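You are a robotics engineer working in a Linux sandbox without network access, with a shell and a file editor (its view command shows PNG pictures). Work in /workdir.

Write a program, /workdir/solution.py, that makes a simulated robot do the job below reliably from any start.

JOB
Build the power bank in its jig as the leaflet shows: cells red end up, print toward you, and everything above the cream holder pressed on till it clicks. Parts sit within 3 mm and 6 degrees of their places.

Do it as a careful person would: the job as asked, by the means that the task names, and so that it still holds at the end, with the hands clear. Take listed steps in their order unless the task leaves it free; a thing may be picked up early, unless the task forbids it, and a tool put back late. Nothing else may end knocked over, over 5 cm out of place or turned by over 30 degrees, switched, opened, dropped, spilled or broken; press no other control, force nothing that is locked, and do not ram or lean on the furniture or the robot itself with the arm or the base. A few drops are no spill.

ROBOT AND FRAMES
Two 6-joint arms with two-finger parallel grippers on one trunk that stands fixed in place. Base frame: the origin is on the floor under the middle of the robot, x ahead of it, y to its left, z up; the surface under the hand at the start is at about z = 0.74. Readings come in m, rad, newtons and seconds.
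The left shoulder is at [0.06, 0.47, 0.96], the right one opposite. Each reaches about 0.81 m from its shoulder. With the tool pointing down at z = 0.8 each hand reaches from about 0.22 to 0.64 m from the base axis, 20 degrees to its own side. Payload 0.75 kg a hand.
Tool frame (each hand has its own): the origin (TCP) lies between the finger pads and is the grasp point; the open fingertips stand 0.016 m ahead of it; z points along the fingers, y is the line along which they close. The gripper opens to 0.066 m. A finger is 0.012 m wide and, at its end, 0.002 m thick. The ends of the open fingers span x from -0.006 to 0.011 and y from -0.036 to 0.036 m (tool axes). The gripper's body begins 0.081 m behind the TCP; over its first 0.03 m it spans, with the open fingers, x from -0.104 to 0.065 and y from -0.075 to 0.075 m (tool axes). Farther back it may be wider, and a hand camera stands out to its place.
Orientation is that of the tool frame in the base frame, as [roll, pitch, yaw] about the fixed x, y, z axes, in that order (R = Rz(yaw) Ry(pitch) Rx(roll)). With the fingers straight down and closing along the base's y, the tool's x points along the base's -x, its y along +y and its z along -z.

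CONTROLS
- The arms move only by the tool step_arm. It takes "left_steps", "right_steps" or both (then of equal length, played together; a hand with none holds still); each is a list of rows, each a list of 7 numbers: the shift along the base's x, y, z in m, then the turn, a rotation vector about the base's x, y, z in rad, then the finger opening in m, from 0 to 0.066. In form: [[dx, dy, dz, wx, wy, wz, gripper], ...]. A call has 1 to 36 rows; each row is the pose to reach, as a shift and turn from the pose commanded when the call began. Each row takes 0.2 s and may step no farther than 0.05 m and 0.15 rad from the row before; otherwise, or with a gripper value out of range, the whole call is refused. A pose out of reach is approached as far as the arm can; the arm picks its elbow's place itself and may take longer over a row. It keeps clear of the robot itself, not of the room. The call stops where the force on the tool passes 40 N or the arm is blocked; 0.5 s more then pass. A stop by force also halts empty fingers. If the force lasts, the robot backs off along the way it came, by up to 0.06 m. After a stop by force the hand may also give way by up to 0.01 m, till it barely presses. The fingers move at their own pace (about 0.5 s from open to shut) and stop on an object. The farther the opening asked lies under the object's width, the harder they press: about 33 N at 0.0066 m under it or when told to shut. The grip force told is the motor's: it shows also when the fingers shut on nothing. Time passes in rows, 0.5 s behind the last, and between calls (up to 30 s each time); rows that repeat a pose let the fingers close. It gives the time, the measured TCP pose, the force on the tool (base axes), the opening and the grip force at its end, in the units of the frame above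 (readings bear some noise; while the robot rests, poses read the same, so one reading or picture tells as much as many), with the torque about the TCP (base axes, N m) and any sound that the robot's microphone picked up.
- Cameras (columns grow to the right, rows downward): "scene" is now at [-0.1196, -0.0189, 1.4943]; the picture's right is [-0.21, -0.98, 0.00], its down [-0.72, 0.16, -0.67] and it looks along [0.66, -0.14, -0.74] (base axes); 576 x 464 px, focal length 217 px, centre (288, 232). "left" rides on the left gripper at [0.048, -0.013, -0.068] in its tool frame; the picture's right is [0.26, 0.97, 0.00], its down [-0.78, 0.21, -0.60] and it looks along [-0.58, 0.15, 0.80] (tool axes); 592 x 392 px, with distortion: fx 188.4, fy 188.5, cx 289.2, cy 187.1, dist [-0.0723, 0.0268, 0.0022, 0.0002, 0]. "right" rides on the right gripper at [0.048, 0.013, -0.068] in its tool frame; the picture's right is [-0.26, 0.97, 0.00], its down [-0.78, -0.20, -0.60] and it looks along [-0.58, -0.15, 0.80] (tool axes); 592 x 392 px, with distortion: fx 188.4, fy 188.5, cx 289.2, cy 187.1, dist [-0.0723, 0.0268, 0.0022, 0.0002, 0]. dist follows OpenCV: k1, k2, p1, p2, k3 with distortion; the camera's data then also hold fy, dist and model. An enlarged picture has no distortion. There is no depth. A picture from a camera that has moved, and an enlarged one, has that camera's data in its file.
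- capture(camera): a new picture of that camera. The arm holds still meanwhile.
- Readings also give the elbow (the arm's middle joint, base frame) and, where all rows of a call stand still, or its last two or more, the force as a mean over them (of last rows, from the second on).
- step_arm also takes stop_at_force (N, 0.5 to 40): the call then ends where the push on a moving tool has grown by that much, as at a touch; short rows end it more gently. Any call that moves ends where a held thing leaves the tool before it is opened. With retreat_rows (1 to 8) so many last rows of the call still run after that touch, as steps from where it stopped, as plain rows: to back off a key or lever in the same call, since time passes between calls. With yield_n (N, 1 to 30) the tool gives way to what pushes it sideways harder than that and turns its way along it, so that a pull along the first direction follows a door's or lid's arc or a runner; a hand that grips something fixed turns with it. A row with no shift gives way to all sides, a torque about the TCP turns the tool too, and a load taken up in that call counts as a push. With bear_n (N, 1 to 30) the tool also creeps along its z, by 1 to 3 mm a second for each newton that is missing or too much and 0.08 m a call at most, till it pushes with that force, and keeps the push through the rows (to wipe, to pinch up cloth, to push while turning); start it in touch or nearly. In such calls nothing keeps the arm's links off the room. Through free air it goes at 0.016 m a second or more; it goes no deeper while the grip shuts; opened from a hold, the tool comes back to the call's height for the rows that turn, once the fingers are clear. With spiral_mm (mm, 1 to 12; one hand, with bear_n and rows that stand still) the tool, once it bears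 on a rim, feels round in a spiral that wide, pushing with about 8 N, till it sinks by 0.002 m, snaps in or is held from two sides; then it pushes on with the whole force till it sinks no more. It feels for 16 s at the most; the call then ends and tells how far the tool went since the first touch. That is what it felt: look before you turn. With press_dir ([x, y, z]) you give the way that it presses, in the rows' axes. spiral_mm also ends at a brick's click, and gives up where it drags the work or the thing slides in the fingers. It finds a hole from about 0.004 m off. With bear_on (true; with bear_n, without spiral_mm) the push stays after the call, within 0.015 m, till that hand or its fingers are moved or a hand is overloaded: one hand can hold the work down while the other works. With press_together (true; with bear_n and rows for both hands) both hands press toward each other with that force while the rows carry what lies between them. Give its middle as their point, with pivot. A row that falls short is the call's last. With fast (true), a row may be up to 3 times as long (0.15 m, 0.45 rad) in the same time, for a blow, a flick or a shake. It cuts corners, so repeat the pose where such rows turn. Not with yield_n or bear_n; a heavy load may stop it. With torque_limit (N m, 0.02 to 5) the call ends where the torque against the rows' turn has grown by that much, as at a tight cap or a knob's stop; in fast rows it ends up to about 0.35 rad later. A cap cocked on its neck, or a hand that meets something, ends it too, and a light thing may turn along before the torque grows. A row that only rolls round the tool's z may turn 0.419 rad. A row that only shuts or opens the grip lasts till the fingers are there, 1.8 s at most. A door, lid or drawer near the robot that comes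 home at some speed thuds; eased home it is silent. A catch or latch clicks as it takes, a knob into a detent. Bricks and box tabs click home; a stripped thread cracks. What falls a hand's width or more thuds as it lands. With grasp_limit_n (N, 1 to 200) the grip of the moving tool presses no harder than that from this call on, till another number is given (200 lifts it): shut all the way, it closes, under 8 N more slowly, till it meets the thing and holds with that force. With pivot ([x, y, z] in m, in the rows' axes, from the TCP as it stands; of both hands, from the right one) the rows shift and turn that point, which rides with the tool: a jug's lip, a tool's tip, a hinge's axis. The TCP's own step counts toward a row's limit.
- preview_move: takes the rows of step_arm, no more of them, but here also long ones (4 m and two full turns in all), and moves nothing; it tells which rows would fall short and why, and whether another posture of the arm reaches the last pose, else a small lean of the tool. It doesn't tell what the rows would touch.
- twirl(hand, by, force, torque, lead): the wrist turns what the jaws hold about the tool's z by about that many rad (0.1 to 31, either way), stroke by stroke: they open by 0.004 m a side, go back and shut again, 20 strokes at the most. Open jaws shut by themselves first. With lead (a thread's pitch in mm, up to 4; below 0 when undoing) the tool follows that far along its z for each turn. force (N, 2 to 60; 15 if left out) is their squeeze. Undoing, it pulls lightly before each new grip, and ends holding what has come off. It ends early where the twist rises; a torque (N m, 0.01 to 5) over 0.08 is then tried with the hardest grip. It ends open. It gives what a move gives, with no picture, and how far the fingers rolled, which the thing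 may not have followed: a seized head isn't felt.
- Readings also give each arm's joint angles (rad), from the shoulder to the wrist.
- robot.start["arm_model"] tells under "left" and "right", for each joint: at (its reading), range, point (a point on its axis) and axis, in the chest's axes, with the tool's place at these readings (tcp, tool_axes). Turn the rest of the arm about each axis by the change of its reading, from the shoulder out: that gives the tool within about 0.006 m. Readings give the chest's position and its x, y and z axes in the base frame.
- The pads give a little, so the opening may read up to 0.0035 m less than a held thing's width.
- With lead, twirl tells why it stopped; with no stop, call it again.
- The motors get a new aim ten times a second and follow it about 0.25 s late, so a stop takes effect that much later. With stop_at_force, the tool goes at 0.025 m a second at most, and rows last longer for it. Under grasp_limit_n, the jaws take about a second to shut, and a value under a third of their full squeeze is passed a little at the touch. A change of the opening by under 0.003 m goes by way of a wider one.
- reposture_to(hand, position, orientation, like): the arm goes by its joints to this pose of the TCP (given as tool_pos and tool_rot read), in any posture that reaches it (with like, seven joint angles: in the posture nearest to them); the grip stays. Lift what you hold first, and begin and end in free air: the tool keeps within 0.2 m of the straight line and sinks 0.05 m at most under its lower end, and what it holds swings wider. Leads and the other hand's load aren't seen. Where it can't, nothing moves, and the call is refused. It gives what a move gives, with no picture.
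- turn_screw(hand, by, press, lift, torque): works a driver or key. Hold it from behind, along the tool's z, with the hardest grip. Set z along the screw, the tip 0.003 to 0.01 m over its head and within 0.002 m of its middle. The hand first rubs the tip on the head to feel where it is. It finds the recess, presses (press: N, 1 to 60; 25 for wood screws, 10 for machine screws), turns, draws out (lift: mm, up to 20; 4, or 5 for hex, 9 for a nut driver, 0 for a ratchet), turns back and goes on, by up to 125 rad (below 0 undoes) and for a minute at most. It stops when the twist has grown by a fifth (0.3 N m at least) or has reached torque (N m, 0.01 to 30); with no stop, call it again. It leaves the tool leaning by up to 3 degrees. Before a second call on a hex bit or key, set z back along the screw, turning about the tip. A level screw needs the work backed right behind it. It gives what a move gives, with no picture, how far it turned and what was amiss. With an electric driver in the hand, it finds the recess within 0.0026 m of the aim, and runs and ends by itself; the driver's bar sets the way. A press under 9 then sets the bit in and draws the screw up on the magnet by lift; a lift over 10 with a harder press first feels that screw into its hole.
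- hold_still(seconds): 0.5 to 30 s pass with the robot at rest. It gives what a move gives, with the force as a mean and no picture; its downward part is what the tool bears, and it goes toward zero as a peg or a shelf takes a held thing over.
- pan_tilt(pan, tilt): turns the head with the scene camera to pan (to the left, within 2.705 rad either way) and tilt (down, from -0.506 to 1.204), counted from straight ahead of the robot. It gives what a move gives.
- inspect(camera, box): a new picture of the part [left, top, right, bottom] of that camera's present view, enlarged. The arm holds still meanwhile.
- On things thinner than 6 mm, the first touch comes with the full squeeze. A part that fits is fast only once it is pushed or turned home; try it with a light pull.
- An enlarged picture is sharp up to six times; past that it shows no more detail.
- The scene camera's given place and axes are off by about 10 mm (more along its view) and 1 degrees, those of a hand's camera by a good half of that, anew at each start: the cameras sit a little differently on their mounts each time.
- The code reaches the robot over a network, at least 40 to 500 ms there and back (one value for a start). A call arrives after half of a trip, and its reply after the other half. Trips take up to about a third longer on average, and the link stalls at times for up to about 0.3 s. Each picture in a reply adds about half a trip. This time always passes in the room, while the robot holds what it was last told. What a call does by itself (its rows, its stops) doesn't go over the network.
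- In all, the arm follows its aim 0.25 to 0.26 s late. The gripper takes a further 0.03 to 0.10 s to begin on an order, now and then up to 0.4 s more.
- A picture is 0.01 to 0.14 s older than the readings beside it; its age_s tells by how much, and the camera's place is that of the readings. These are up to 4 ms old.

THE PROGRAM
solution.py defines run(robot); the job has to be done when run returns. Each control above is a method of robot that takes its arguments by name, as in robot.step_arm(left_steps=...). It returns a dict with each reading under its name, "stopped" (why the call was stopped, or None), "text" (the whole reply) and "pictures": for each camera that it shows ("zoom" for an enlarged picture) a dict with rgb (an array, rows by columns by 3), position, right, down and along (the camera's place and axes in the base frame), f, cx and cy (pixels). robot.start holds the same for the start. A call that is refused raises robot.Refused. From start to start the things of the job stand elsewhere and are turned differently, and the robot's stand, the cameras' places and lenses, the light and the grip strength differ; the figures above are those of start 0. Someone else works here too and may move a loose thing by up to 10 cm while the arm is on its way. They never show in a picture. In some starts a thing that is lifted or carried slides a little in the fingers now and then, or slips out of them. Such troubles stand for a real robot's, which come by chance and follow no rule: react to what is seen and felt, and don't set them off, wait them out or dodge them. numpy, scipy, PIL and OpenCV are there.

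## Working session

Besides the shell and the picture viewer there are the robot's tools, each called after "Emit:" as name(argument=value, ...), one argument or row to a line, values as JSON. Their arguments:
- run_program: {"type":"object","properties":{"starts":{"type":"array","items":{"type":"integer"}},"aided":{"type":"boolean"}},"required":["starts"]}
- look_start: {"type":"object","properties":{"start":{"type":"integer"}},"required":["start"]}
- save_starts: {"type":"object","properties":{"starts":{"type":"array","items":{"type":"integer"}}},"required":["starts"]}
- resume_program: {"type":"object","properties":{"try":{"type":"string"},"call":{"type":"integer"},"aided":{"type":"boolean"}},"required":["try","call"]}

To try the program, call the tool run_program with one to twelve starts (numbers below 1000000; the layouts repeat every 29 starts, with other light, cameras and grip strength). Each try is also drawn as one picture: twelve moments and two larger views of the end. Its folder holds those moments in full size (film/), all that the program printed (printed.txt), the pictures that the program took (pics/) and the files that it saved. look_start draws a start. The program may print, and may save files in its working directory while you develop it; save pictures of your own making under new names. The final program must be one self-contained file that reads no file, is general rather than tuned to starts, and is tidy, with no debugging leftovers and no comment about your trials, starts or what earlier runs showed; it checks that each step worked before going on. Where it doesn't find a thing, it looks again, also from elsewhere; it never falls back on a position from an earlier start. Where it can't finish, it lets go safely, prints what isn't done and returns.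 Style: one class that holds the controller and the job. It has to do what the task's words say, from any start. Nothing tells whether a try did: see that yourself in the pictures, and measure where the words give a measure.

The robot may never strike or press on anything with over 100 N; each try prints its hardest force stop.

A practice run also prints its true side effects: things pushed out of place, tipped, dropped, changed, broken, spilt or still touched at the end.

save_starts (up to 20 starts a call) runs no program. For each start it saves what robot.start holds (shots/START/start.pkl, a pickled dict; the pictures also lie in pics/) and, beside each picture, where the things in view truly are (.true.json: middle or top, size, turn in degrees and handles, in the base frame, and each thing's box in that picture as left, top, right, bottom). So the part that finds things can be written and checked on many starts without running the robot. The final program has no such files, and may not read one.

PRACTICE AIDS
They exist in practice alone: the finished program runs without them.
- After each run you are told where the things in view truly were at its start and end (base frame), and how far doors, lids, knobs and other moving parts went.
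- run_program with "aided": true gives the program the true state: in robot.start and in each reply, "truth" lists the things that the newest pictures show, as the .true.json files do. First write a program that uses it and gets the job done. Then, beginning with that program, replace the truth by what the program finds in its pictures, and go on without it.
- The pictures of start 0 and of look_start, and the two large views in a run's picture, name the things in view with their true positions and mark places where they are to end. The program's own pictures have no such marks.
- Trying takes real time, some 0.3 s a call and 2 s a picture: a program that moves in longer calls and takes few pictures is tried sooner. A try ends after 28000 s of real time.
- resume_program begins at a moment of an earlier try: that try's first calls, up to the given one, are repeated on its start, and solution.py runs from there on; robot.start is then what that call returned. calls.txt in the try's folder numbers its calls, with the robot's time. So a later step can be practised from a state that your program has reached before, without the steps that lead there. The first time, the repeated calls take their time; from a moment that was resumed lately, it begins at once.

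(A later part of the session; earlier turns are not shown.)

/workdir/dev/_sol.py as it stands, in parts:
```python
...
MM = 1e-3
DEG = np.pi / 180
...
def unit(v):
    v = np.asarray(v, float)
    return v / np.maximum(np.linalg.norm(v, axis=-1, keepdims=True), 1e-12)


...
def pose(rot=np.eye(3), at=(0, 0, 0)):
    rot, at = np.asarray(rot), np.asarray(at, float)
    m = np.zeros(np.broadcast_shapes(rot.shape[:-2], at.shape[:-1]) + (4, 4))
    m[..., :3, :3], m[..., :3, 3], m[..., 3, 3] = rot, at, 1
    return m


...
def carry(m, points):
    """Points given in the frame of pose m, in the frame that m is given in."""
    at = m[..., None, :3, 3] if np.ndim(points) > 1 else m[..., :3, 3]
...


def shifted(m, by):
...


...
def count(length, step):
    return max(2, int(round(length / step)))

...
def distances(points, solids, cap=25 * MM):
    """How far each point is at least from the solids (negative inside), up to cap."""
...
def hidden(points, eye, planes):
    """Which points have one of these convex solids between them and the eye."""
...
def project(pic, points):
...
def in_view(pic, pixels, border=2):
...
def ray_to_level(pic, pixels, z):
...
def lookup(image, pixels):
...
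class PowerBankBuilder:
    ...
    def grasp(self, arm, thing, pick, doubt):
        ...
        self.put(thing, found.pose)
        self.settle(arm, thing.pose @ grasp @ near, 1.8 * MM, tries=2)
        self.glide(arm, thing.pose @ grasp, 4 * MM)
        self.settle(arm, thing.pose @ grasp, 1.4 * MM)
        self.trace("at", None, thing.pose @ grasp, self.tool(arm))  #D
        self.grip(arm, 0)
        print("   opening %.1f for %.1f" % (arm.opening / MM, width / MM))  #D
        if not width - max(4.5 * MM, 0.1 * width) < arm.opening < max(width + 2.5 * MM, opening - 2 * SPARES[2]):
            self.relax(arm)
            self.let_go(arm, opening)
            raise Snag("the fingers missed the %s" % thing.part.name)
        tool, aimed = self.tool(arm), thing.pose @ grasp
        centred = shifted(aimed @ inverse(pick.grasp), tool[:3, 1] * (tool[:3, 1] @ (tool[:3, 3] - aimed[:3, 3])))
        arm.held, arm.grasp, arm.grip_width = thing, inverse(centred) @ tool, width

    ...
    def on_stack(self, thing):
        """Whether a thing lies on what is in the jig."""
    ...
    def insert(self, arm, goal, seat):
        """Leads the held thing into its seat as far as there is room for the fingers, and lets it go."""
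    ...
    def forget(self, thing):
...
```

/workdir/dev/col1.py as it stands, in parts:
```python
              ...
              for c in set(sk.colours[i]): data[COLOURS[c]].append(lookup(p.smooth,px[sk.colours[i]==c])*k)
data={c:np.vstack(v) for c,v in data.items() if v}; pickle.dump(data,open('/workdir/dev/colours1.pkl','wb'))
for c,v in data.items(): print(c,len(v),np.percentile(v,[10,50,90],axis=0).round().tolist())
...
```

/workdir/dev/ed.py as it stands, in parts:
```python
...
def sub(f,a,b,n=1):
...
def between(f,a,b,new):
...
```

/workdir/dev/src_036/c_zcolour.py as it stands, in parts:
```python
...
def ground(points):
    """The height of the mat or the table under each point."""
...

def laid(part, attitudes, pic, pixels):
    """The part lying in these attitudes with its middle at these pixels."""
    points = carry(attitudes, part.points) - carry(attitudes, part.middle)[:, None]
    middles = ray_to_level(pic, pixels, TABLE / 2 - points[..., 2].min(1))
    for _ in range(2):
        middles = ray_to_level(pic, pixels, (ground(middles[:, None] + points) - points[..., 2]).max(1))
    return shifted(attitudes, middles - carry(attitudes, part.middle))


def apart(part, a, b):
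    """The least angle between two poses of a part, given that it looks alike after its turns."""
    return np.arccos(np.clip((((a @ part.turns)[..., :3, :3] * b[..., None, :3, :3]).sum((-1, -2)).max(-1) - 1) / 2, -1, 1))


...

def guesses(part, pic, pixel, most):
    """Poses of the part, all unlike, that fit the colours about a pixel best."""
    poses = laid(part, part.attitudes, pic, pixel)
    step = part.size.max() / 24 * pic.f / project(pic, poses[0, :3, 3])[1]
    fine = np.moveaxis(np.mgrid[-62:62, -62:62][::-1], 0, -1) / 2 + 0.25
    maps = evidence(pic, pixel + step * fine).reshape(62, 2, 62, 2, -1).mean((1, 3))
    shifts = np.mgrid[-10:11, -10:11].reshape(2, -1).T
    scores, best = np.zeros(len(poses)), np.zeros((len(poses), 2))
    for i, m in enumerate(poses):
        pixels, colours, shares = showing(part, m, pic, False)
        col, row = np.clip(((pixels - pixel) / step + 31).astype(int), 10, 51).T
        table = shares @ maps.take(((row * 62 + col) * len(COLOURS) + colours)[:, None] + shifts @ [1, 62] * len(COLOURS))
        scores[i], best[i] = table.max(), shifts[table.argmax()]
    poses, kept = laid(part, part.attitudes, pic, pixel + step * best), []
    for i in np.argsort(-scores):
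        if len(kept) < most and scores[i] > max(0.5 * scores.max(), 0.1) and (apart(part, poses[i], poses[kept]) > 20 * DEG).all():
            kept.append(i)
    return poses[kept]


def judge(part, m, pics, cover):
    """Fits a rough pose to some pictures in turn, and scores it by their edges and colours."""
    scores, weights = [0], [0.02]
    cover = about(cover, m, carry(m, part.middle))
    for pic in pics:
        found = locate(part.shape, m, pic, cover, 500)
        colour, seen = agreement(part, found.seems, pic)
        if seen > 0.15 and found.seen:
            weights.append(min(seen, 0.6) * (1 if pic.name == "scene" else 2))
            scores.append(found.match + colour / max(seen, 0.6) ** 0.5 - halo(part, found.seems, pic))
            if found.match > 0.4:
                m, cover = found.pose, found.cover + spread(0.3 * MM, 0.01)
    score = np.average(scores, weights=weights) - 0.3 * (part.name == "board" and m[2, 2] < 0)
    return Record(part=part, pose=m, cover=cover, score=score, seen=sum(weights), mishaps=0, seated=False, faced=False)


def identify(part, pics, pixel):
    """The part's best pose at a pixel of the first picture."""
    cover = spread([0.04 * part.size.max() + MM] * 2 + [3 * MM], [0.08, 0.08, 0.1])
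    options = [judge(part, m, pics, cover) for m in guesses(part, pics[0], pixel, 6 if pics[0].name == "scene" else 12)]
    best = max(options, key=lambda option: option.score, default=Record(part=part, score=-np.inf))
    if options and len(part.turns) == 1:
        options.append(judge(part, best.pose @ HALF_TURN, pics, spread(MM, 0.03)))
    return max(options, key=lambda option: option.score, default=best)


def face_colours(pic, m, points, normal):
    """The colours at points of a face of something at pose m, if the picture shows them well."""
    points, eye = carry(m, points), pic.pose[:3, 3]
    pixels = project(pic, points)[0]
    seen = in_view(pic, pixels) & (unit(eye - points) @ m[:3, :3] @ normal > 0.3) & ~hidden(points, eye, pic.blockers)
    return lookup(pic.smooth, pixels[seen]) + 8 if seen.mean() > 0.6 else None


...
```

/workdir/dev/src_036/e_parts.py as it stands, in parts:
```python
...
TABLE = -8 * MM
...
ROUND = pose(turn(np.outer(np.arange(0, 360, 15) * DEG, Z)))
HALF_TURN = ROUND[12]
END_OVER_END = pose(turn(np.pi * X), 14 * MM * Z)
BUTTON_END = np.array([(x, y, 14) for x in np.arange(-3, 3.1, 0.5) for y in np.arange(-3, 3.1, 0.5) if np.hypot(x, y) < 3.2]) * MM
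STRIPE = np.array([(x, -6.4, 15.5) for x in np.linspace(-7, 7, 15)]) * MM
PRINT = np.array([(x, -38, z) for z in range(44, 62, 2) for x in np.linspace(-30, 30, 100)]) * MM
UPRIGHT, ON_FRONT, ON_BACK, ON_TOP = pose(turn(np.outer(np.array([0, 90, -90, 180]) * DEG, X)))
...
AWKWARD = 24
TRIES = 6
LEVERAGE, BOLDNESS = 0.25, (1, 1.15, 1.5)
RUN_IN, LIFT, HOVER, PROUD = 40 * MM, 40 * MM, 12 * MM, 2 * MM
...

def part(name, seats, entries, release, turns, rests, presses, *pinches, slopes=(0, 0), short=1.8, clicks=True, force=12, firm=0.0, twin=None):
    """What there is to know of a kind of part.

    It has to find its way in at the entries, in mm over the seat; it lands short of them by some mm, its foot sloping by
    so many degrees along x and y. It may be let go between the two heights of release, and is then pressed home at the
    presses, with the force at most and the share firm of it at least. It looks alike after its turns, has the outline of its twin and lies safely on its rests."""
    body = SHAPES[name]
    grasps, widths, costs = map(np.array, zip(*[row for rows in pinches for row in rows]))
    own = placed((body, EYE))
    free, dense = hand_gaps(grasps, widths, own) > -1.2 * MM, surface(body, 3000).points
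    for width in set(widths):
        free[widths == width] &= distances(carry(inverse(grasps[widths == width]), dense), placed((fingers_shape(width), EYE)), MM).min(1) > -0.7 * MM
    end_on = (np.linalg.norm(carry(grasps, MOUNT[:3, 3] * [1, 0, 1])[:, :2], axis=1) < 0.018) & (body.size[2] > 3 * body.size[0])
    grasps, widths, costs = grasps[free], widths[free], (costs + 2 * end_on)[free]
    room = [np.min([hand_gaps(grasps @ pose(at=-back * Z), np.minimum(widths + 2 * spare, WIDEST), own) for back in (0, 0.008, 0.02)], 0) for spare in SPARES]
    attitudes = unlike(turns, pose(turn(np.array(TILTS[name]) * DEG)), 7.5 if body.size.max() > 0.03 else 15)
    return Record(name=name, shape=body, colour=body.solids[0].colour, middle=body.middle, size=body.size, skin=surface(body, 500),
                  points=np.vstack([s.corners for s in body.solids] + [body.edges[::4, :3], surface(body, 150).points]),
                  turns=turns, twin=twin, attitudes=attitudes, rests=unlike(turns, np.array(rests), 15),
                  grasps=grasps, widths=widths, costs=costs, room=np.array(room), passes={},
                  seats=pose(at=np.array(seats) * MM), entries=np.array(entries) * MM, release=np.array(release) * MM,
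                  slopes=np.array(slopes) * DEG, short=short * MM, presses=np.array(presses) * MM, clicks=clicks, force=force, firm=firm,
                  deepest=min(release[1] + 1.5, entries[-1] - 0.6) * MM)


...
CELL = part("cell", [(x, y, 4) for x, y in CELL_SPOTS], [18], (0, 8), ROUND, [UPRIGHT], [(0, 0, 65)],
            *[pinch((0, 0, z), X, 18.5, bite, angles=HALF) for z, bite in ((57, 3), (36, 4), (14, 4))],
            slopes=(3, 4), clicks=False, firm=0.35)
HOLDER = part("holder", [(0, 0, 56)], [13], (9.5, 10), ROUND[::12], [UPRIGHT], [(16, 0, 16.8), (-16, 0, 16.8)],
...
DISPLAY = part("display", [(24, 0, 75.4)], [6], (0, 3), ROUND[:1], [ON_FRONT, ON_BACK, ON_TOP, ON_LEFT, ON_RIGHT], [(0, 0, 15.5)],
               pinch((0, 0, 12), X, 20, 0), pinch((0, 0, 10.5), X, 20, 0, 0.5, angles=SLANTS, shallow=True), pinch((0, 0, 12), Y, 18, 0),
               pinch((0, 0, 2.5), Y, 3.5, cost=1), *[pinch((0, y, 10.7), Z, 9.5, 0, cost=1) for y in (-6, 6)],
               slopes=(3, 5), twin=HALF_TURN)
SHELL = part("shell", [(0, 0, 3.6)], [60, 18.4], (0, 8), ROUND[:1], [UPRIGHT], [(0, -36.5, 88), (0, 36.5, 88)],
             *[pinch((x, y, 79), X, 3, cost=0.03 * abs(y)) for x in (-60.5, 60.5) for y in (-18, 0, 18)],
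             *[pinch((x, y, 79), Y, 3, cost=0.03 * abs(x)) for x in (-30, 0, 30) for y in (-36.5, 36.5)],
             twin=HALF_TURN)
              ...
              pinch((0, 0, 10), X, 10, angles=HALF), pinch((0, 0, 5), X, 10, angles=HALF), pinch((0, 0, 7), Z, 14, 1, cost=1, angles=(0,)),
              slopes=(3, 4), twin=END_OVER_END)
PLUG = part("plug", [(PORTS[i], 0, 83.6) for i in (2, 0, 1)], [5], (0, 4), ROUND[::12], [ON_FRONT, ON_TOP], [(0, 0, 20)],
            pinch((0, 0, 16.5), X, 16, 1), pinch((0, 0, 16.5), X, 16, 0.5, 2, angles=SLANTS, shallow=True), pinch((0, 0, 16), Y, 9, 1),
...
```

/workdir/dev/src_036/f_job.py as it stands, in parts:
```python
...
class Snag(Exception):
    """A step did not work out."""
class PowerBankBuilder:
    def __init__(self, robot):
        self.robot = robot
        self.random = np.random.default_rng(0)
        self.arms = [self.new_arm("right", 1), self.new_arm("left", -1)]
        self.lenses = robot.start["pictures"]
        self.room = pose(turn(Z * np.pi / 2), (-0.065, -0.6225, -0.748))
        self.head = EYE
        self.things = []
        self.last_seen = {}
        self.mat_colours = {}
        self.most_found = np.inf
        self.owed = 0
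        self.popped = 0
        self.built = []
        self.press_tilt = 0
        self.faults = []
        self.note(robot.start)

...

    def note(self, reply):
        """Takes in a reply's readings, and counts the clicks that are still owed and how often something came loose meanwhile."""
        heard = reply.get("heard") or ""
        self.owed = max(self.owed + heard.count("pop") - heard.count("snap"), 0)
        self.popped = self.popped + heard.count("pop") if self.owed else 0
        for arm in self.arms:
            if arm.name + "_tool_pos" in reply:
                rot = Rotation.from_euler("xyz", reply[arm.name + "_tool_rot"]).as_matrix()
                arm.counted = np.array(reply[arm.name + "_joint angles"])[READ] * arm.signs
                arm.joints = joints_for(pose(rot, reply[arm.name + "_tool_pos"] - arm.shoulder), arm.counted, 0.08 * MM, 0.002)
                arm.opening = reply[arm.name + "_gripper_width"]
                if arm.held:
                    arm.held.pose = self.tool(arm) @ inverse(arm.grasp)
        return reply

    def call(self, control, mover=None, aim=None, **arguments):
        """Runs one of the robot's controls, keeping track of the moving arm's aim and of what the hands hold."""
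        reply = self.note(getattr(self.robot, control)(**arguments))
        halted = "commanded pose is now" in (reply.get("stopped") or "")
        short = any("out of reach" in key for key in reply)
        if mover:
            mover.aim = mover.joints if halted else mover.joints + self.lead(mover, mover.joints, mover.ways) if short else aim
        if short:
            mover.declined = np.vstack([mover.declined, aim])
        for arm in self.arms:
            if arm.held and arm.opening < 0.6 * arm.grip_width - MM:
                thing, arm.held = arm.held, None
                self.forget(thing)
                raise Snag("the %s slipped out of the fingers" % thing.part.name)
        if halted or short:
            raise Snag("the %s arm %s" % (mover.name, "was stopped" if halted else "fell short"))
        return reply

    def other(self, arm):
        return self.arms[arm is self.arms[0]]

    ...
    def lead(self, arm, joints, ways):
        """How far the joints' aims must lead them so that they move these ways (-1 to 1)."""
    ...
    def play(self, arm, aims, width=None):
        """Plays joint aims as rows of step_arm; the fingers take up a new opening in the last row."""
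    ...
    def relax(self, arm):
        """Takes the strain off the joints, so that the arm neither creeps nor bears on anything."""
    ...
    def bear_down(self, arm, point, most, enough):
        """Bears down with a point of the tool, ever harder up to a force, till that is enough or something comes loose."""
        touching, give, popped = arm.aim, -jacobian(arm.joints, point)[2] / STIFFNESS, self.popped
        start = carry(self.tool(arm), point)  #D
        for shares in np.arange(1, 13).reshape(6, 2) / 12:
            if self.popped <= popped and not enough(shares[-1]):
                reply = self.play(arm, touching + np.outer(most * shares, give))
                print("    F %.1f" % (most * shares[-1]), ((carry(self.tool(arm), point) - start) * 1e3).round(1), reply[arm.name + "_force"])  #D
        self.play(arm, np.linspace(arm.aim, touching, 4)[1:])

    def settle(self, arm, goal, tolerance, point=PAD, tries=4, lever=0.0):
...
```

```bash
cd /workdir; for s in 0 1 4 6 11 12 13 14 15 16 17 18; do f=runs/036_start$s/log.txt; echo $s snaps $(grep SOUND $f | grep -o snap | wc -l) pops $(grep SOUND $f | grep -o pop | wc -l); done; grep -h STOPPED runs/03[3-6]_start*/log.txt | sed 's/[0-9.-]\+/N/g' | cut -c1-260 | sort | uniq -c | sort -rn | head; grep -h SOUND runs/036_start*/log.txt | sed 's/[0-9.-]\+/N/g' | cut -c1-200 | sort | uniq -c | sort -rn | head -12; cat dev/ed.py dev/vw.py dev/hand0.py dev/ideal.py; nproc
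```

```text
0 snaps 0 pops 0
1 snaps 15 pops 5
4 snaps 16 pops 6
6 snaps 15 pops 5
11 snaps 1 pops 0
12 snaps 6 pops 0
13 snaps 12 pops 4
14 snaps 10 pops 1
15 snaps 12 pops 2
16 snaps 9 pops 0
17 snaps 1 pops 0
18 snaps 13 pops 3
      9   STOPPED N stopped in row N (right hand): the held thing left the tool; the commanded pose is now the measured one
      5   STOPPED N stopped in row N (left hand): the held thing left the tool; the commanded pose is now the measured one
      3   STOPPED N stopped (left hand): the held thing left the tool; the commanded pose is now the measured one
      2   STOPPED N stopped in row N (right hand): the force on the tool passed its limit at N N (the readings are from after the stop); the commanded pose is now the measured one
      1   STOPPED N stopped (right hand): the held thing left the tool; the commanded pose is now the measured one
      1   STOPPED N stopped (right hand): the force on the tool passed its limit at N N (the readings are from after the stop); the commanded pose is now the measured one
    110   SOUND N heard snap
     22   SOUND N heard pop
      2   SOUND N heard pop, pop
import os
os.chdir('/workdir/src')
def sub(f,a,b,n=1):
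    s=open(f).read(); assert s.count(a)>=1,(f,a); open(f,'w').write(s.replace(a,b) if n==0 else s.replace(a,b,n))
def between(f,a,b,new):
    s=open(f).read(); i=s.index(a); j=s.index(b,i+1) if b else len(s); open(f,'w').write(s[:i]+new+s[j:])
from sol import *
import pickle
from tile import tile
np.set_printoptions(linewidth=220,suppress=True,precision=2)
KIND={p.name:p for p in PARTS}
def load(run):
    L,V=pickle.load(open('/workdir/runs/%s/log.pkl'%run,'rb')); return L,{v['n']:dict(v,run=run) for v in V}
def view(v):
    rgb=cv2.imread('/workdir/runs/%s/v%04d.png'%(v['run'],v['n']))[...,::-1]; m=v['pose']
    p=picture(dict(rgb=rgb,f=v['f'],cx=v['centre'][0],cy=v['centre'][1],right=m[:3,0],down=m[:3,1],along=m[:3,2],position=m[:3,3])); p.blockers=v['blockers']; return p
def draw(pic,*bodies,gamma=1.0,scale=1):
    im=(255*(pic.rgb[...,::-1]/255.)**gamma).astype(np.uint8); im=cv2.resize(im,None,fx=scale,fy=scale,interpolation=cv2.INTER_CUBIC)
    cols=[(0,255,255),(255,0,255),(0,255,0),(255,255,0),(0,128,255)]
    for k,(b,m) in enumerate(bodies):
        o=outline(b,m,pic)
        for p,n in zip(o.pixels,o.normals):
            t=np.array([n[1],-n[0]])*1.5; p=(p+.5)*scale-.5
            cv2.line(im,tuple(((p-t)*16).astype(int)),tuple(((p+t)*16).astype(int)),cols[k%5],1,cv2.LINE_AA,4)
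    return im
def job_from(path):
    job=PowerBankBuilder.__new__(PowerBankBuilder); job.__dict__.update(pickle.load(open('/workdir/runs/'+path,'rb')))
    for t in job.things: t.part=KIND[t.part]
    return job
def full_view(run,V,n):
    """a stored picture as look() gave it, and the job at that time"""
    job=job_from('%s/state_%04d.pkl'%(run,n)); p=view(V[n]); arm=next((a for a in job.arms if a.name==V[n]['arm']),None)
    p.hands=[b for a in job.arms for b in job.arm_solids(a)[:1 if a is arm else 3]]; p.name=V[n]['arm'] or 'scene'; p.n=n
    return p,job
def new_thing(part, m): return Record(part=part, pose=m, mishaps=0, seated=False)
def rough0(job):
    def at(part, x, y, z, yaw, rest=UPRIGHT):
        m = pose(turn(Z * np.pi / 2), (-0.065, -0.6225, -0.748)) @ pose(turn(Z * yaw * DEG), (x, y, z)) @ rest
        return new_thing(part, m @ pose(at=-part.middle))
    T = [at(CELL, *c, 0) for c in ((.448,.295,.7805),(.448,.243,.7805),(.448,.191,.7805),(.374,.163,.7725),(.546,.315,.7805),(.513,.243,.7805),(.513,.191,.7805),(.513,.139,.7805))]
    T += [at(HOLDER,.653,.305,.762,123), at(RAIL,.599,.088,.7605,-146), at(RAIL,.41,.046,.754,97,ON_FRONT), at(BOARD,.5,.022,.7605,-90), at(DISPLAY,.501,-.138,.756,88),
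          at(SHELL,.594,-.244,.792,44), at(LID,.376,-.318,.755,83), at(BUTTON,.453,-.2,.755,0), at(PLUG,.575,-.335,.758,0), at(PLUG,.535,.07,.758,0), at(PLUG,.33,-.17,.7445,0,ON_FRONT)]
    return T
"""ideal.py [-v] starts... : the planner on surveyed layouts with a perfect robot"""
from sv import *
import _sol, time, traceback, os, builtins
VERB='-v' in sys.argv
if not VERB: _sol.print=lambda *a,**k:None
def layout(s):
    runs=[r for r in ('029_start%d'%s,'028_start%d'%s) if os.path.exists('/workdir/runs/'+r)]
    job=job_from(runs[0]+'/final.pkl'); S=to_station(runs[0])
    if s==3: job.things=[t for t in job.things if np.linalg.norm(t.pose[:2,3]-[.312,-.087])>.02]+[mk(PLUG,257,112,-8,20)]
    if s==11: job.things.append(mk(PLUG,205,-115,0,40))
    for t in job.things:
        if t.part is CELL and t.pose[2,2]<-.9: t.pose=pose(at=np.r_[t.pose[:2,3],0])
    for o in truths(runs[0]):
        part=KIND[NAMES[o['name']]]; c=carry(S,np.array(o['centre']))
        if not any(t.part is part and np.linalg.norm(carry(t.pose,part.middle)-c)<.02 for t in job.things):
            R=turn(Z*(o['yaw']+90)*DEG)@turn(X*o['tilt']*DEG); job.things.append(Record(part=part,pose=pose(R,c-R@part.middle),mishaps=0,seated=False,faced=True))
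    for t in job.things:
        t.faced=True
        if t.part is SHELL and t.pose[2,2]>.999: t.pose=shifted(t.pose,Z*((ground(carry(t.pose,t.part.points))-carry(t.pose,t.part.points)[:,2]).max()))
    return job
def mk(part,x,y,z,yaw): return Record(part=part,pose=pose(turn(Z*yaw*DEG),np.array([x,y,z])*MM),mishaps=0,seated=False,faced=True)
_sol.locate=lambda body,start,pic,cover,tries=0: Record(pose=start,seems=start,match=1.0,seen=99,cover=cover)
class Bot:
    n=0
    class Refused(Exception): pass
class Ideal(PowerBankBuilder):
    def lead(self,arm,joints,ways): return np.zeros(6)
    def trace(self,*a): pass
    def moved(self,arm,j):
        self.robot.n+=1; arm.joints=arm.aim=np.array(j)
        if arm.held:
            arm.held.pose=self.tool(arm)@inverse(arm.grasp)
        return {'stopped':None,arm.name+'_force':0}
    def play(self,arm,aims,width=None):
        if width is not None: arm.width=width; arm.opening=max(width,self.pending if width==0 else 0)
        return self.moved(arm,aims[-1])
    def swing(self,arm,joints,splits=2): self.moved(arm,joints)
    def look(self,arm,points=None):
        self.robot.n+=1; return Record(hands=[],pose=EYE,blockers=None)
    def face(self,*a): pass
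    def survey(self,part):
        for a in self.arms: self.park(a)
        self.robot.n+=3; return []
    def examine(self,thing,scene): self.robot.n+=4
    def grasp(self,arm,thing,pick,*a):
        self.pending=pick.width; self.acts.append(('T' if self.other(arm).held else 'P')+arm.name[0]+('' if thing.part is self.now else '('+thing.part.name+')')+('%.0f'%pick.cost if pick.cost>12 else '')+('~%.0f'%(np.linalg.norm(offset(pick.aim,pick.grasp)[3:])/DEG) if not np.allclose(pick.aim,pick.grasp) else ''))
        try: return super().grasp(arm,thing,pick,*a)
        finally: self.pending=0
    def set_down(self,arm,goal,*a):
        self.acts.append('R'+('' if arm.held.part is self.now else '('+arm.held.part.name+')')); return super().set_down(arm,goal,*a)
    def insert(self,arm,goal,seat):
        c=self.seat_costs(arm,arm.held.part,seat,arm.grasp[None],np.array([arm.grip_width]),self.obstacles())[1].min()
        self.acts.append('I%.0f'%c); thing=arm.held; super().insert(arm,goal,seat); thing.pose=seat
    def rake(self,thing,stroke):
        self.acts.append('RAKE%s%.0f'%(stroke.arm.name[0],stroke.cost)); super().rake(thing,stroke)
        a,b=carry(stroke.first,PAD),carry(stroke.last,PAD); c=carry(thing.pose,thing.part.middle); d=(b-a)*(1-.015/np.linalg.norm(b-a)); h=a+.015*unit(b-a)
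        if thing.part.size[0]>.05 and np.linalg.norm((h-c)[:2])>.015:
            tail=c-unit((h-c)*[1,1,0])*.03; ang=np.arctan2(*(h+d-tail)[1::-1])-np.arctan2(*(h-tail)[1::-1]); R=turn(Z*ang)
            thing.pose=shifted(pose(R,h-R@h),d)@thing.pose
        else: thing.pose=shifted(thing.pose,d)
        self.things.append(thing)
    def press(self,*a):
        self.owed=0; super().press(*a)
    def register(self,arm,thing,seat): return self.look(arm)
    def inspect_seat(self,*a): self.robot.n+=1; return 0
def evaluate(s,only=None):
    job=layout(s); job.__class__=Ideal; job.robot=Bot(); job.owed=0; job.popped=0; job.built=[]; job.press_tilt=55*DEG; job.nearer=job.arms[int(job.midline>0)]; [setattr(a,'declined',np.zeros((0,6))) for a in job.arms]; job.last_seen={}; job.faults=[]; job.pending=0; out=[]; t0=time.time()
    for part,seat in job.steps():
        job.acts=[]; job.now=part; job.owed=int(part.clicks)
        if only and part.name not in only: ok=False
        else:
            if VERB: print('==',part.name)
            n=len(out); 
            for _ in range(3):
                try: job.mount(part,seat); ok=True; break
                except Snag as e:
                    ok=False
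                    if 'drawn' not in str(e): job.acts.append('!!%s!!'%e); break
            out.append(part.name[:2]+':'+''.join(a+',' for a in job.acts)[:-1])
        if not ok:
            t=next((a.held for a in job.arms if a.held),None) or min(job.loose(part),key=lambda t:-t.pose[0,3])
            for a in job.arms: a.held=None; job.moved(a,PARKED); a.base=a.home
            t.pose=seat; t.seated=True
    print(s,'calls',job.robot.n,'cpu %.0f'%(time.time()-t0),' '.join(out),flush=True)
if __name__=='__main__':
    only=[a for a in sys.argv[1:] if a in KIND]
    for s in [int(a) for a in sys.argv[1:] if a.isdigit()] or range(19): evaluate(s,only)
2
```

```bash
cat > /tmp/e.py <<'EOF'
import sys; sys.path.insert(0,'/workdir/dev')
from ed import *
# ---------------- colours
f='c_zcolour.py'
between(f,'def laid(','def apart(','''def laid(part, attitudes, pic, pixels, deck):
    """The part lying in these attitudes with its middle at these pixels, on a deck of some height or else on the ground."""
    points = carry(attitudes, part.points) - carry(attitudes, part.middle)[:, None]
    middles = ray_to_level(pic, pixels, (deck or TABLE / 2) - points[..., 2].min(1))
    for _ in range(2):
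        middles = ray_to_level(pic, pixels, ((deck or ground(middles[:, None] + points)) - points[..., 2]).max(1))
    return shifted(attitudes, middles - carry(attitudes, part.middle))


''')
sub(f,'def guesses(part, pic, pixel, most):','def guesses(part, pic, pixel, deck):')
sub(f,'poses = laid(part, part.attitudes, pic, pixel)','poses, most = laid(part, part.attitudes, pic, pixel, deck), 6 if pic.name == "scene" else 12')
sub(f,'laid(part, part.attitudes, pic, pixel + step * best), []','laid(part, part.attitudes, pic, pixel + step * best, deck), []')
sub(f,'''    score = np.average(scores, weights=weights) - 0.3 * (part.name == "board" and m[2, 2] < 0)
    return Record(part=part, pose=m, cover=cover, score=score, seen=sum(weights), mishaps=0, seated=False, faced=False)''',
'''                points, sight = carry(m, part.points), pic.pose[:3, 3] - carry(m, part.middle)
                m = shifted(m, sight / sight[2] * max((ground(points) - points[:, 2]).max() - MM, 0))
    score = np.average(scores, weights=weights) - 0.3 * (part.name == "board" and m[2, 2] < 0)
    return Record(part=part, pose=m, cover=cover, score=score, seen=sum(weights), mishaps=0, votes=0)''')
sub(f,'''    options = [judge(part, m, pics, cover) for m in guesses(part, pics[0], pixel, 6 if pics[0].name == "scene" else 12)]
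''','''    heights = np.arange(0.12, 0.02, -MM)
    decks = heights[distances(ray_to_level(pics[0], pixel, heights), pics[0].stack) < 0]
    options = [judge(part, m, pics, cover) for deck in (None, *decks[:1]) for m in guesses(part, pics[0], pixel, deck)]
''')
between(f,'def face_colours(',None,'''def face_colours(pic, m, points, normals, least=0.6):
    """The colours at points of something at pose m, if the picture shows enough of them well."""
    points, eye = carry(m, points), pic.pose[:3, 3]
    pixels = project(pic, points)[0]
    seen = in_view(pic, pixels) & ((unit(eye - points) @ m[:3, :3] * normals).sum(1) > 0.3) & ~hidden(points, eye, pic.blockers)
    return lookup(pic.smooth, pixels[seen]) + 8 if seen.mean() > least else None


def marked(part, m, pic):
    """1 if the cell's red end, the display's stripe or the shell's print shows where pose m has it, -1 if it plainly does not, else 0."""
    if part is CELL:
        colours = face_colours(pic, m, *RED_END, 0.12)
        return 0 if colours is None else np.sign(np.percentile(np.log(colours[:, 0] / colours[:, 1]), 85) - 0.25)
    if part is DISPLAY:
        both = [face_colours(pic, each, STRIPE, Z) for each in (m, m @ HALF_TURN)]
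        blues = [np.median(np.log(colours[:, 2] / colours[:, 0])) for colours in both if colours is not None]
        return np.sign(blues[0] - blues[1]) if len(blues) == 2 and np.ptp(blues) > 0.25 else 0
    colours = face_colours(pic, m, PRINT, -Y) if part is SHELL else None
    if colours is None:
        return 0
    light = np.log(colours.mean(1))
    return np.sign(np.percentile(np.abs(light[3:] - light[:-3]), 85) - 0.1)
''')
# ---------------- parts
f='e_parts.py'
between(f,'END_OVER_END =','STRIPE =','''# Points on a cell's red band and red top, and their normals.
RED_END = (np.vstack([carry(ROUND, np.array(point) * MM) for point in ((9.25, 0, 54), (9.25, 0, 58.5), (9.25, 0, 63), (5.1, 0, 65))]),
           np.vstack([carry(ROUND, normal) for normal in (X, X, X, Z)]))
''')
sub(f,'TRIES = 6\n','TRIES, MOST_SNAGS = 10, 40\n')
sub(f,'force=12, firm=0.0, twin=None):','force=12, firm=0.0, slant=0, twin=None):')
sub(f,'''presses, with the force at most and the share firm of it at least. It looks alike after its turns, has the outline of its twin and lies safely on its rests."""''',
'''presses, with the force at most and the share firm of it at least, by fingers that slant by so many degrees. It looks
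    alike after its turns, has the outline of its twin and lies safely on its rests."""''')
sub(f,'clicks=clicks, force=force, firm=firm,\n                  deepest','clicks=clicks, force=force, firm=firm,\n                  slant=slant * DEG, deepest')
sub(f,'slopes=(3, 4), clicks=False, firm=0.35)','slopes=(3, 4), clicks=False, firm=0.35, twin=shifted(ON_TOP, 65 * MM * Z))')
sub(f,'slopes=(3, 4), twin=END_OVER_END)','slopes=(3, 4), slant=55, twin=shifted(ON_TOP, 14 * MM * Z))')
sub(f,'[5], (0, 4), ROUND[::12], [ON_FRONT, ON_TOP], [(0, 0, 20)]','[5], (0, 2), ROUND[::12], [ON_FRONT, ON_TOP], [(0, 0, 20)]')
# ---------------- controller
f='f_job.py'
between(f,'        self.owed = 0\n','        self.note(robot.start)','''        self.due = self.fast = self.popped = 0
        self.built = []
''')
between(f,'    def note(','        for arm in self.arms:\n            if arm.name + "_tool_pos"','''    @property
    def owed(self):
        """How many of the clicks that are due have not been heard, or have been undone."""
        return max(self.due - self.fast, 0)

    def note(self, reply):
        """Takes in a reply's readings; counts the parts that are fast, and how often one came loose while a click was owed."""
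        heard = reply.get("heard") or ""
        self.fast += heard.count("snap") - heard.count("pop")
        self.popped = self.popped + heard.count("pop") if self.owed else 0
''')
between(f,'        halted = "commanded pose','    def other(','''        stop = reply.get("stopped") or ""
        halted, dropped = "commanded pose is now" in stop, "left the tool" in stop
        short = any("out of reach" in key for key in reply)
        if mover:
            mover.aim = mover.joints if halted else mover.joints + self.lead(mover, mover.joints, mover.ways) if short else aim
        if short:
            mover.declined = np.vstack([mover.declined, aim])
        for arm in self.arms:
            if arm.held and (arm.opening < 0.6 * arm.grip_width - MM or dropped and arm is mover):
                thing, arm.held = arm.held, None
                if not self.on_stack(thing):
                    self.forget(thing)
                raise Snag("the %s slipped out of the fingers" % thing.part.name)
        if halted and not dropped or short:
            raise Snag("the %s arm %s" % (mover.name, "was stopped" if halted else "fell short"))
        return reply

''')
sub(f,'        self.play(arm, np.linspace(arm.aim, touching, 4)[1:])\n','        self.relax(arm)\n')
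EOF
cd /workdir/dev; ./py /tmp/e.py; grep -n -B6 -A3 "left the tool" ../runs/036_start*/log.txt | cut -c1-210 | head -120
```

```text
../runs/036_start0/log.txt-54-  pick 5.0 left [ 2.51   1.449 56.224] 0.0185
../runs/036_start0/log.txt-55-   112 far 0.88/32 [-0.4 -1.2 -2.3] [  5. -39.  -1.] sd [1.1 1.  0.2] [19. 21. 40.]
../runs/036_start0/log.txt-56-   114 near 0.87/31 [ 0.1 -0.1 -0.1] [ 2. -1. -0.] sd [0.8 0.7 0.2] [14. 16. 40.]
../runs/036_start0/log.txt-57-   116 at  [-0.  -0.7  0.3] [-2.  1. -0.] 
../runs/036_start0/log.txt-58-   opening 17.0 for 18.5
../runs/036_start0/log.txt-59-Snag: the cell slipped out of the fingers.
../runs/036_start0/log.txt:60:  STOPPED 119 stopped in row 1 (left hand): the held thing left the tool; the commanded pose is now the measured one
../runs/036_start0/log.txt-61-Snag: the right arm was stopped.
../runs/036_start0/log.txt-62-     scene teal 0.48 [-360. -140.   10.] 1.11 cell
../runs/036_start0/log.txt-63-     scene teal 0.08 [-387. -107.   10.] 1.33 cell
--
../runs/036_start0/log.txt-65-  chart [1.8 4.8]
../runs/036_start0/log.txt-66-  pick 5.0 left [ 2.51   1.449 56.224] 0.0185
../runs/036_start0/log.txt-67-   137 far 0.91/30 [-0.4 -0.9 -2.6] [  7. -20.  -0.] sd [1.1 1.  0.2] [19. 20. 40.]
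../runs/036_start0/log.txt-68-   139 near 0.82/31 [0.  0.3 0.5] [7. 0. 4.] sd [0.8 0.8 0.2] [16. 16. 40.]
../runs/036_start0/log.txt-69-   141 at  [-0.1  0.3  0.6] [ 2. -5.  1.] 
../runs/036_start0/log.txt-70-   opening 16.8 for 18.5
../runs/036_start0/log.txt:71:  STOPPED 143 stopped in row 7 (left hand): the held thing left the tool; the commanded pose is now the measured one
../runs/036_start0/log.txt-72-Snag: the cell slipped out of the fingers.
../runs/036_start0/log.txt-73-     scene teal 0.37 [-312. -166.   10.] 0.97 cell
../runs/036_start0/log.txt-74-   doubt cell 0.97 [-301. -188.   11.] cell 1.23
--
../runs/036_start11/log.txt-225-   430 down  [ 0.6  0.2 -1.2] [ 0. -3.  0.] 
../runs/036_start11/log.txt-226-  pick 0.8 right [-1.837 -1.837 55.5  ] 0.0185
../runs/036_start11/log.txt-227-   436 far 0.90/88 [0.5 0.4 0.3] [-4. 10.  1.] sd [0.5 0.2 0.8] [ 2.  4. 36.]
../runs/036_start11/log.txt-228-   438 near 0.92/88 [-0.2 -0.   0.1] [-1. -1.  1.] sd [0.3 0.2 0.6] [ 2.  3. 33.]
../runs/036_start11/log.txt-229-   439 at  [ 0.2 -0.1  0.5] [ 0.  0. -1.] 
../runs/036_start11/log.txt-230-   opening 17.2 for 18.5
../runs/036_start11/log.txt:231:  STOPPED 441 stopped in row 7 (right hand): the held thing left the tool; the commanded pose is now the measured one
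../runs/036_start11/log.txt-232-Snag: the cell slipped out of the fingers.
../runs/036_start11/log.txt-233-     scene teal 0.15 [ -40. -351.   10.] 1.04 cell
../runs/036_start11/log.txt-234-   doubt cell 1.04 [ -43. -348.   -9.] cell 1.02
--
../runs/036_start12/log.txt-404-   694 near 0.89/113 [1.  0.4 0.3] [ 0. -1. -0.] sd [0.6 0.1 0.2] [ 5. 10.  9.]
../runs/036_start12/log.txt-405-   695 at  [ 0.   0.6 -0.1] [-1.  5.  1.] 
../runs/036_start12/log.txt-406-   opening 18.8 for 20.0
../runs/036_start12/log.txt-407-   699 in hand 0.87/101 [ 0.6  0.  -0.3] [-1. 13. -1.] sd [0.6 0.2 0.2] [ 8. 17. 16.]
../runs/036_start12/log.txt-408-   blues [ 0.27 -0.34]
../runs/036_start12/log.txt-409-  move right rest 14.7
../runs/036_start12/log.txt:410:  STOPPED 702 stopped in row 3 (right hand): the held thing left the tool; the commanded pose is now the measured one
../runs/036_start12/log.txt-411-Snag: the display slipped out of the fingers.
../runs/036_start12/log.txt-412-     scene white 0.74 [ -63. -357.   10.] 1.32 display
../runs/036_start12/log.txt-413-     scene white 0.34 [ 121. -248.   10.] 0.57 display
--
../runs/036_start14/log.txt-297-  move right seat 3.5
../runs/036_start14/log.txt-298-   lowest 0.0 [1.7 1.7 2.  2.4 2.7 3.  3.  3.  3. ]
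../runs/036_start14/log.txt-299-   543 stack right 0.71/473 [ 0.7  0.  -0.8] [-1.  1.  1.] sd [0.3 0.3 0.4] [4. 4. 2.]
../runs/036_start14/log.txt-300-   543   thing 0.94/61 [ 0.8 -0.2 -1. ] [ -0. -11.  -4.] sd [0.3 0.3 0.5] [14.  9.  3.]
../runs/036_start14/log.txt-301-  SOUND 547 heard snap
../runs/036_start14/log.txt-302-   peck 547 [0. 0.] 0.8 [-0.7 -0.4 11.3] [0.5 0.1 2. ] [-0.  7. -3.] [-12.9, -6.8, 6.7]
../runs/036_start14/log.txt:303:  STOPPED 549 stopped in row 5 (right hand): the held thing left the tool; the commanded pose is now the measured one
../runs/036_start14/log.txt-304-Snag: the right arm was stopped.
../runs/036_start14/log.txt-305-  chart [4. 7.]
../runs/036_start14/log.txt-306-  pick 5.0 right [43.004  0.174 16.275] 0.012
--
../runs/036_start14/log.txt-591-   1085 far 0.94/29 [ 0.  -1.9  0.7] [-28.   3.  -2.] sd [0.3 0.2 1.5] [12. 13. 37.]
../runs/036_start14/log.txt-592-   1087 near 0.88/18 [-0.1  0.1  0. ] [-4. -2. -0.] sd [0.2 0.1 1.2] [11. 12. 37.]
../runs/036_start14/log.txt-593-   1088 at  [ 1.   0.6 -0.6] [-2.  0.  3.] 
../runs/036_start14/log.txt-594-   opening 8.4 for 10.0
../runs/036_start14/log.txt-595-   1091 in hand 0.75/12 [-0.   0.  -0.2] [7. 1. 1.] sd [0.6 0.7 1.1] [53. 43. 35.]
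../runs/036_start14/log.txt-596-  move right rest 10.2
../runs/036_start14/log.txt:597:  STOPPED 1094 stopped in row 3 (right hand): the held thing left the tool; the commanded pose is now the measured one
../runs/036_start14/log.txt-598-Snag: the button slipped out of the fingers.
../runs/036_start14/log.txt-599-     scene orange 0.93 [ -71. -285.   10.] 1.57 button
../runs/036_start14/log.txt-600-   examined button 1.69 [ -1.1  -0.1  -0.1   2.2  -7.8 -33.4] tilt 88
```

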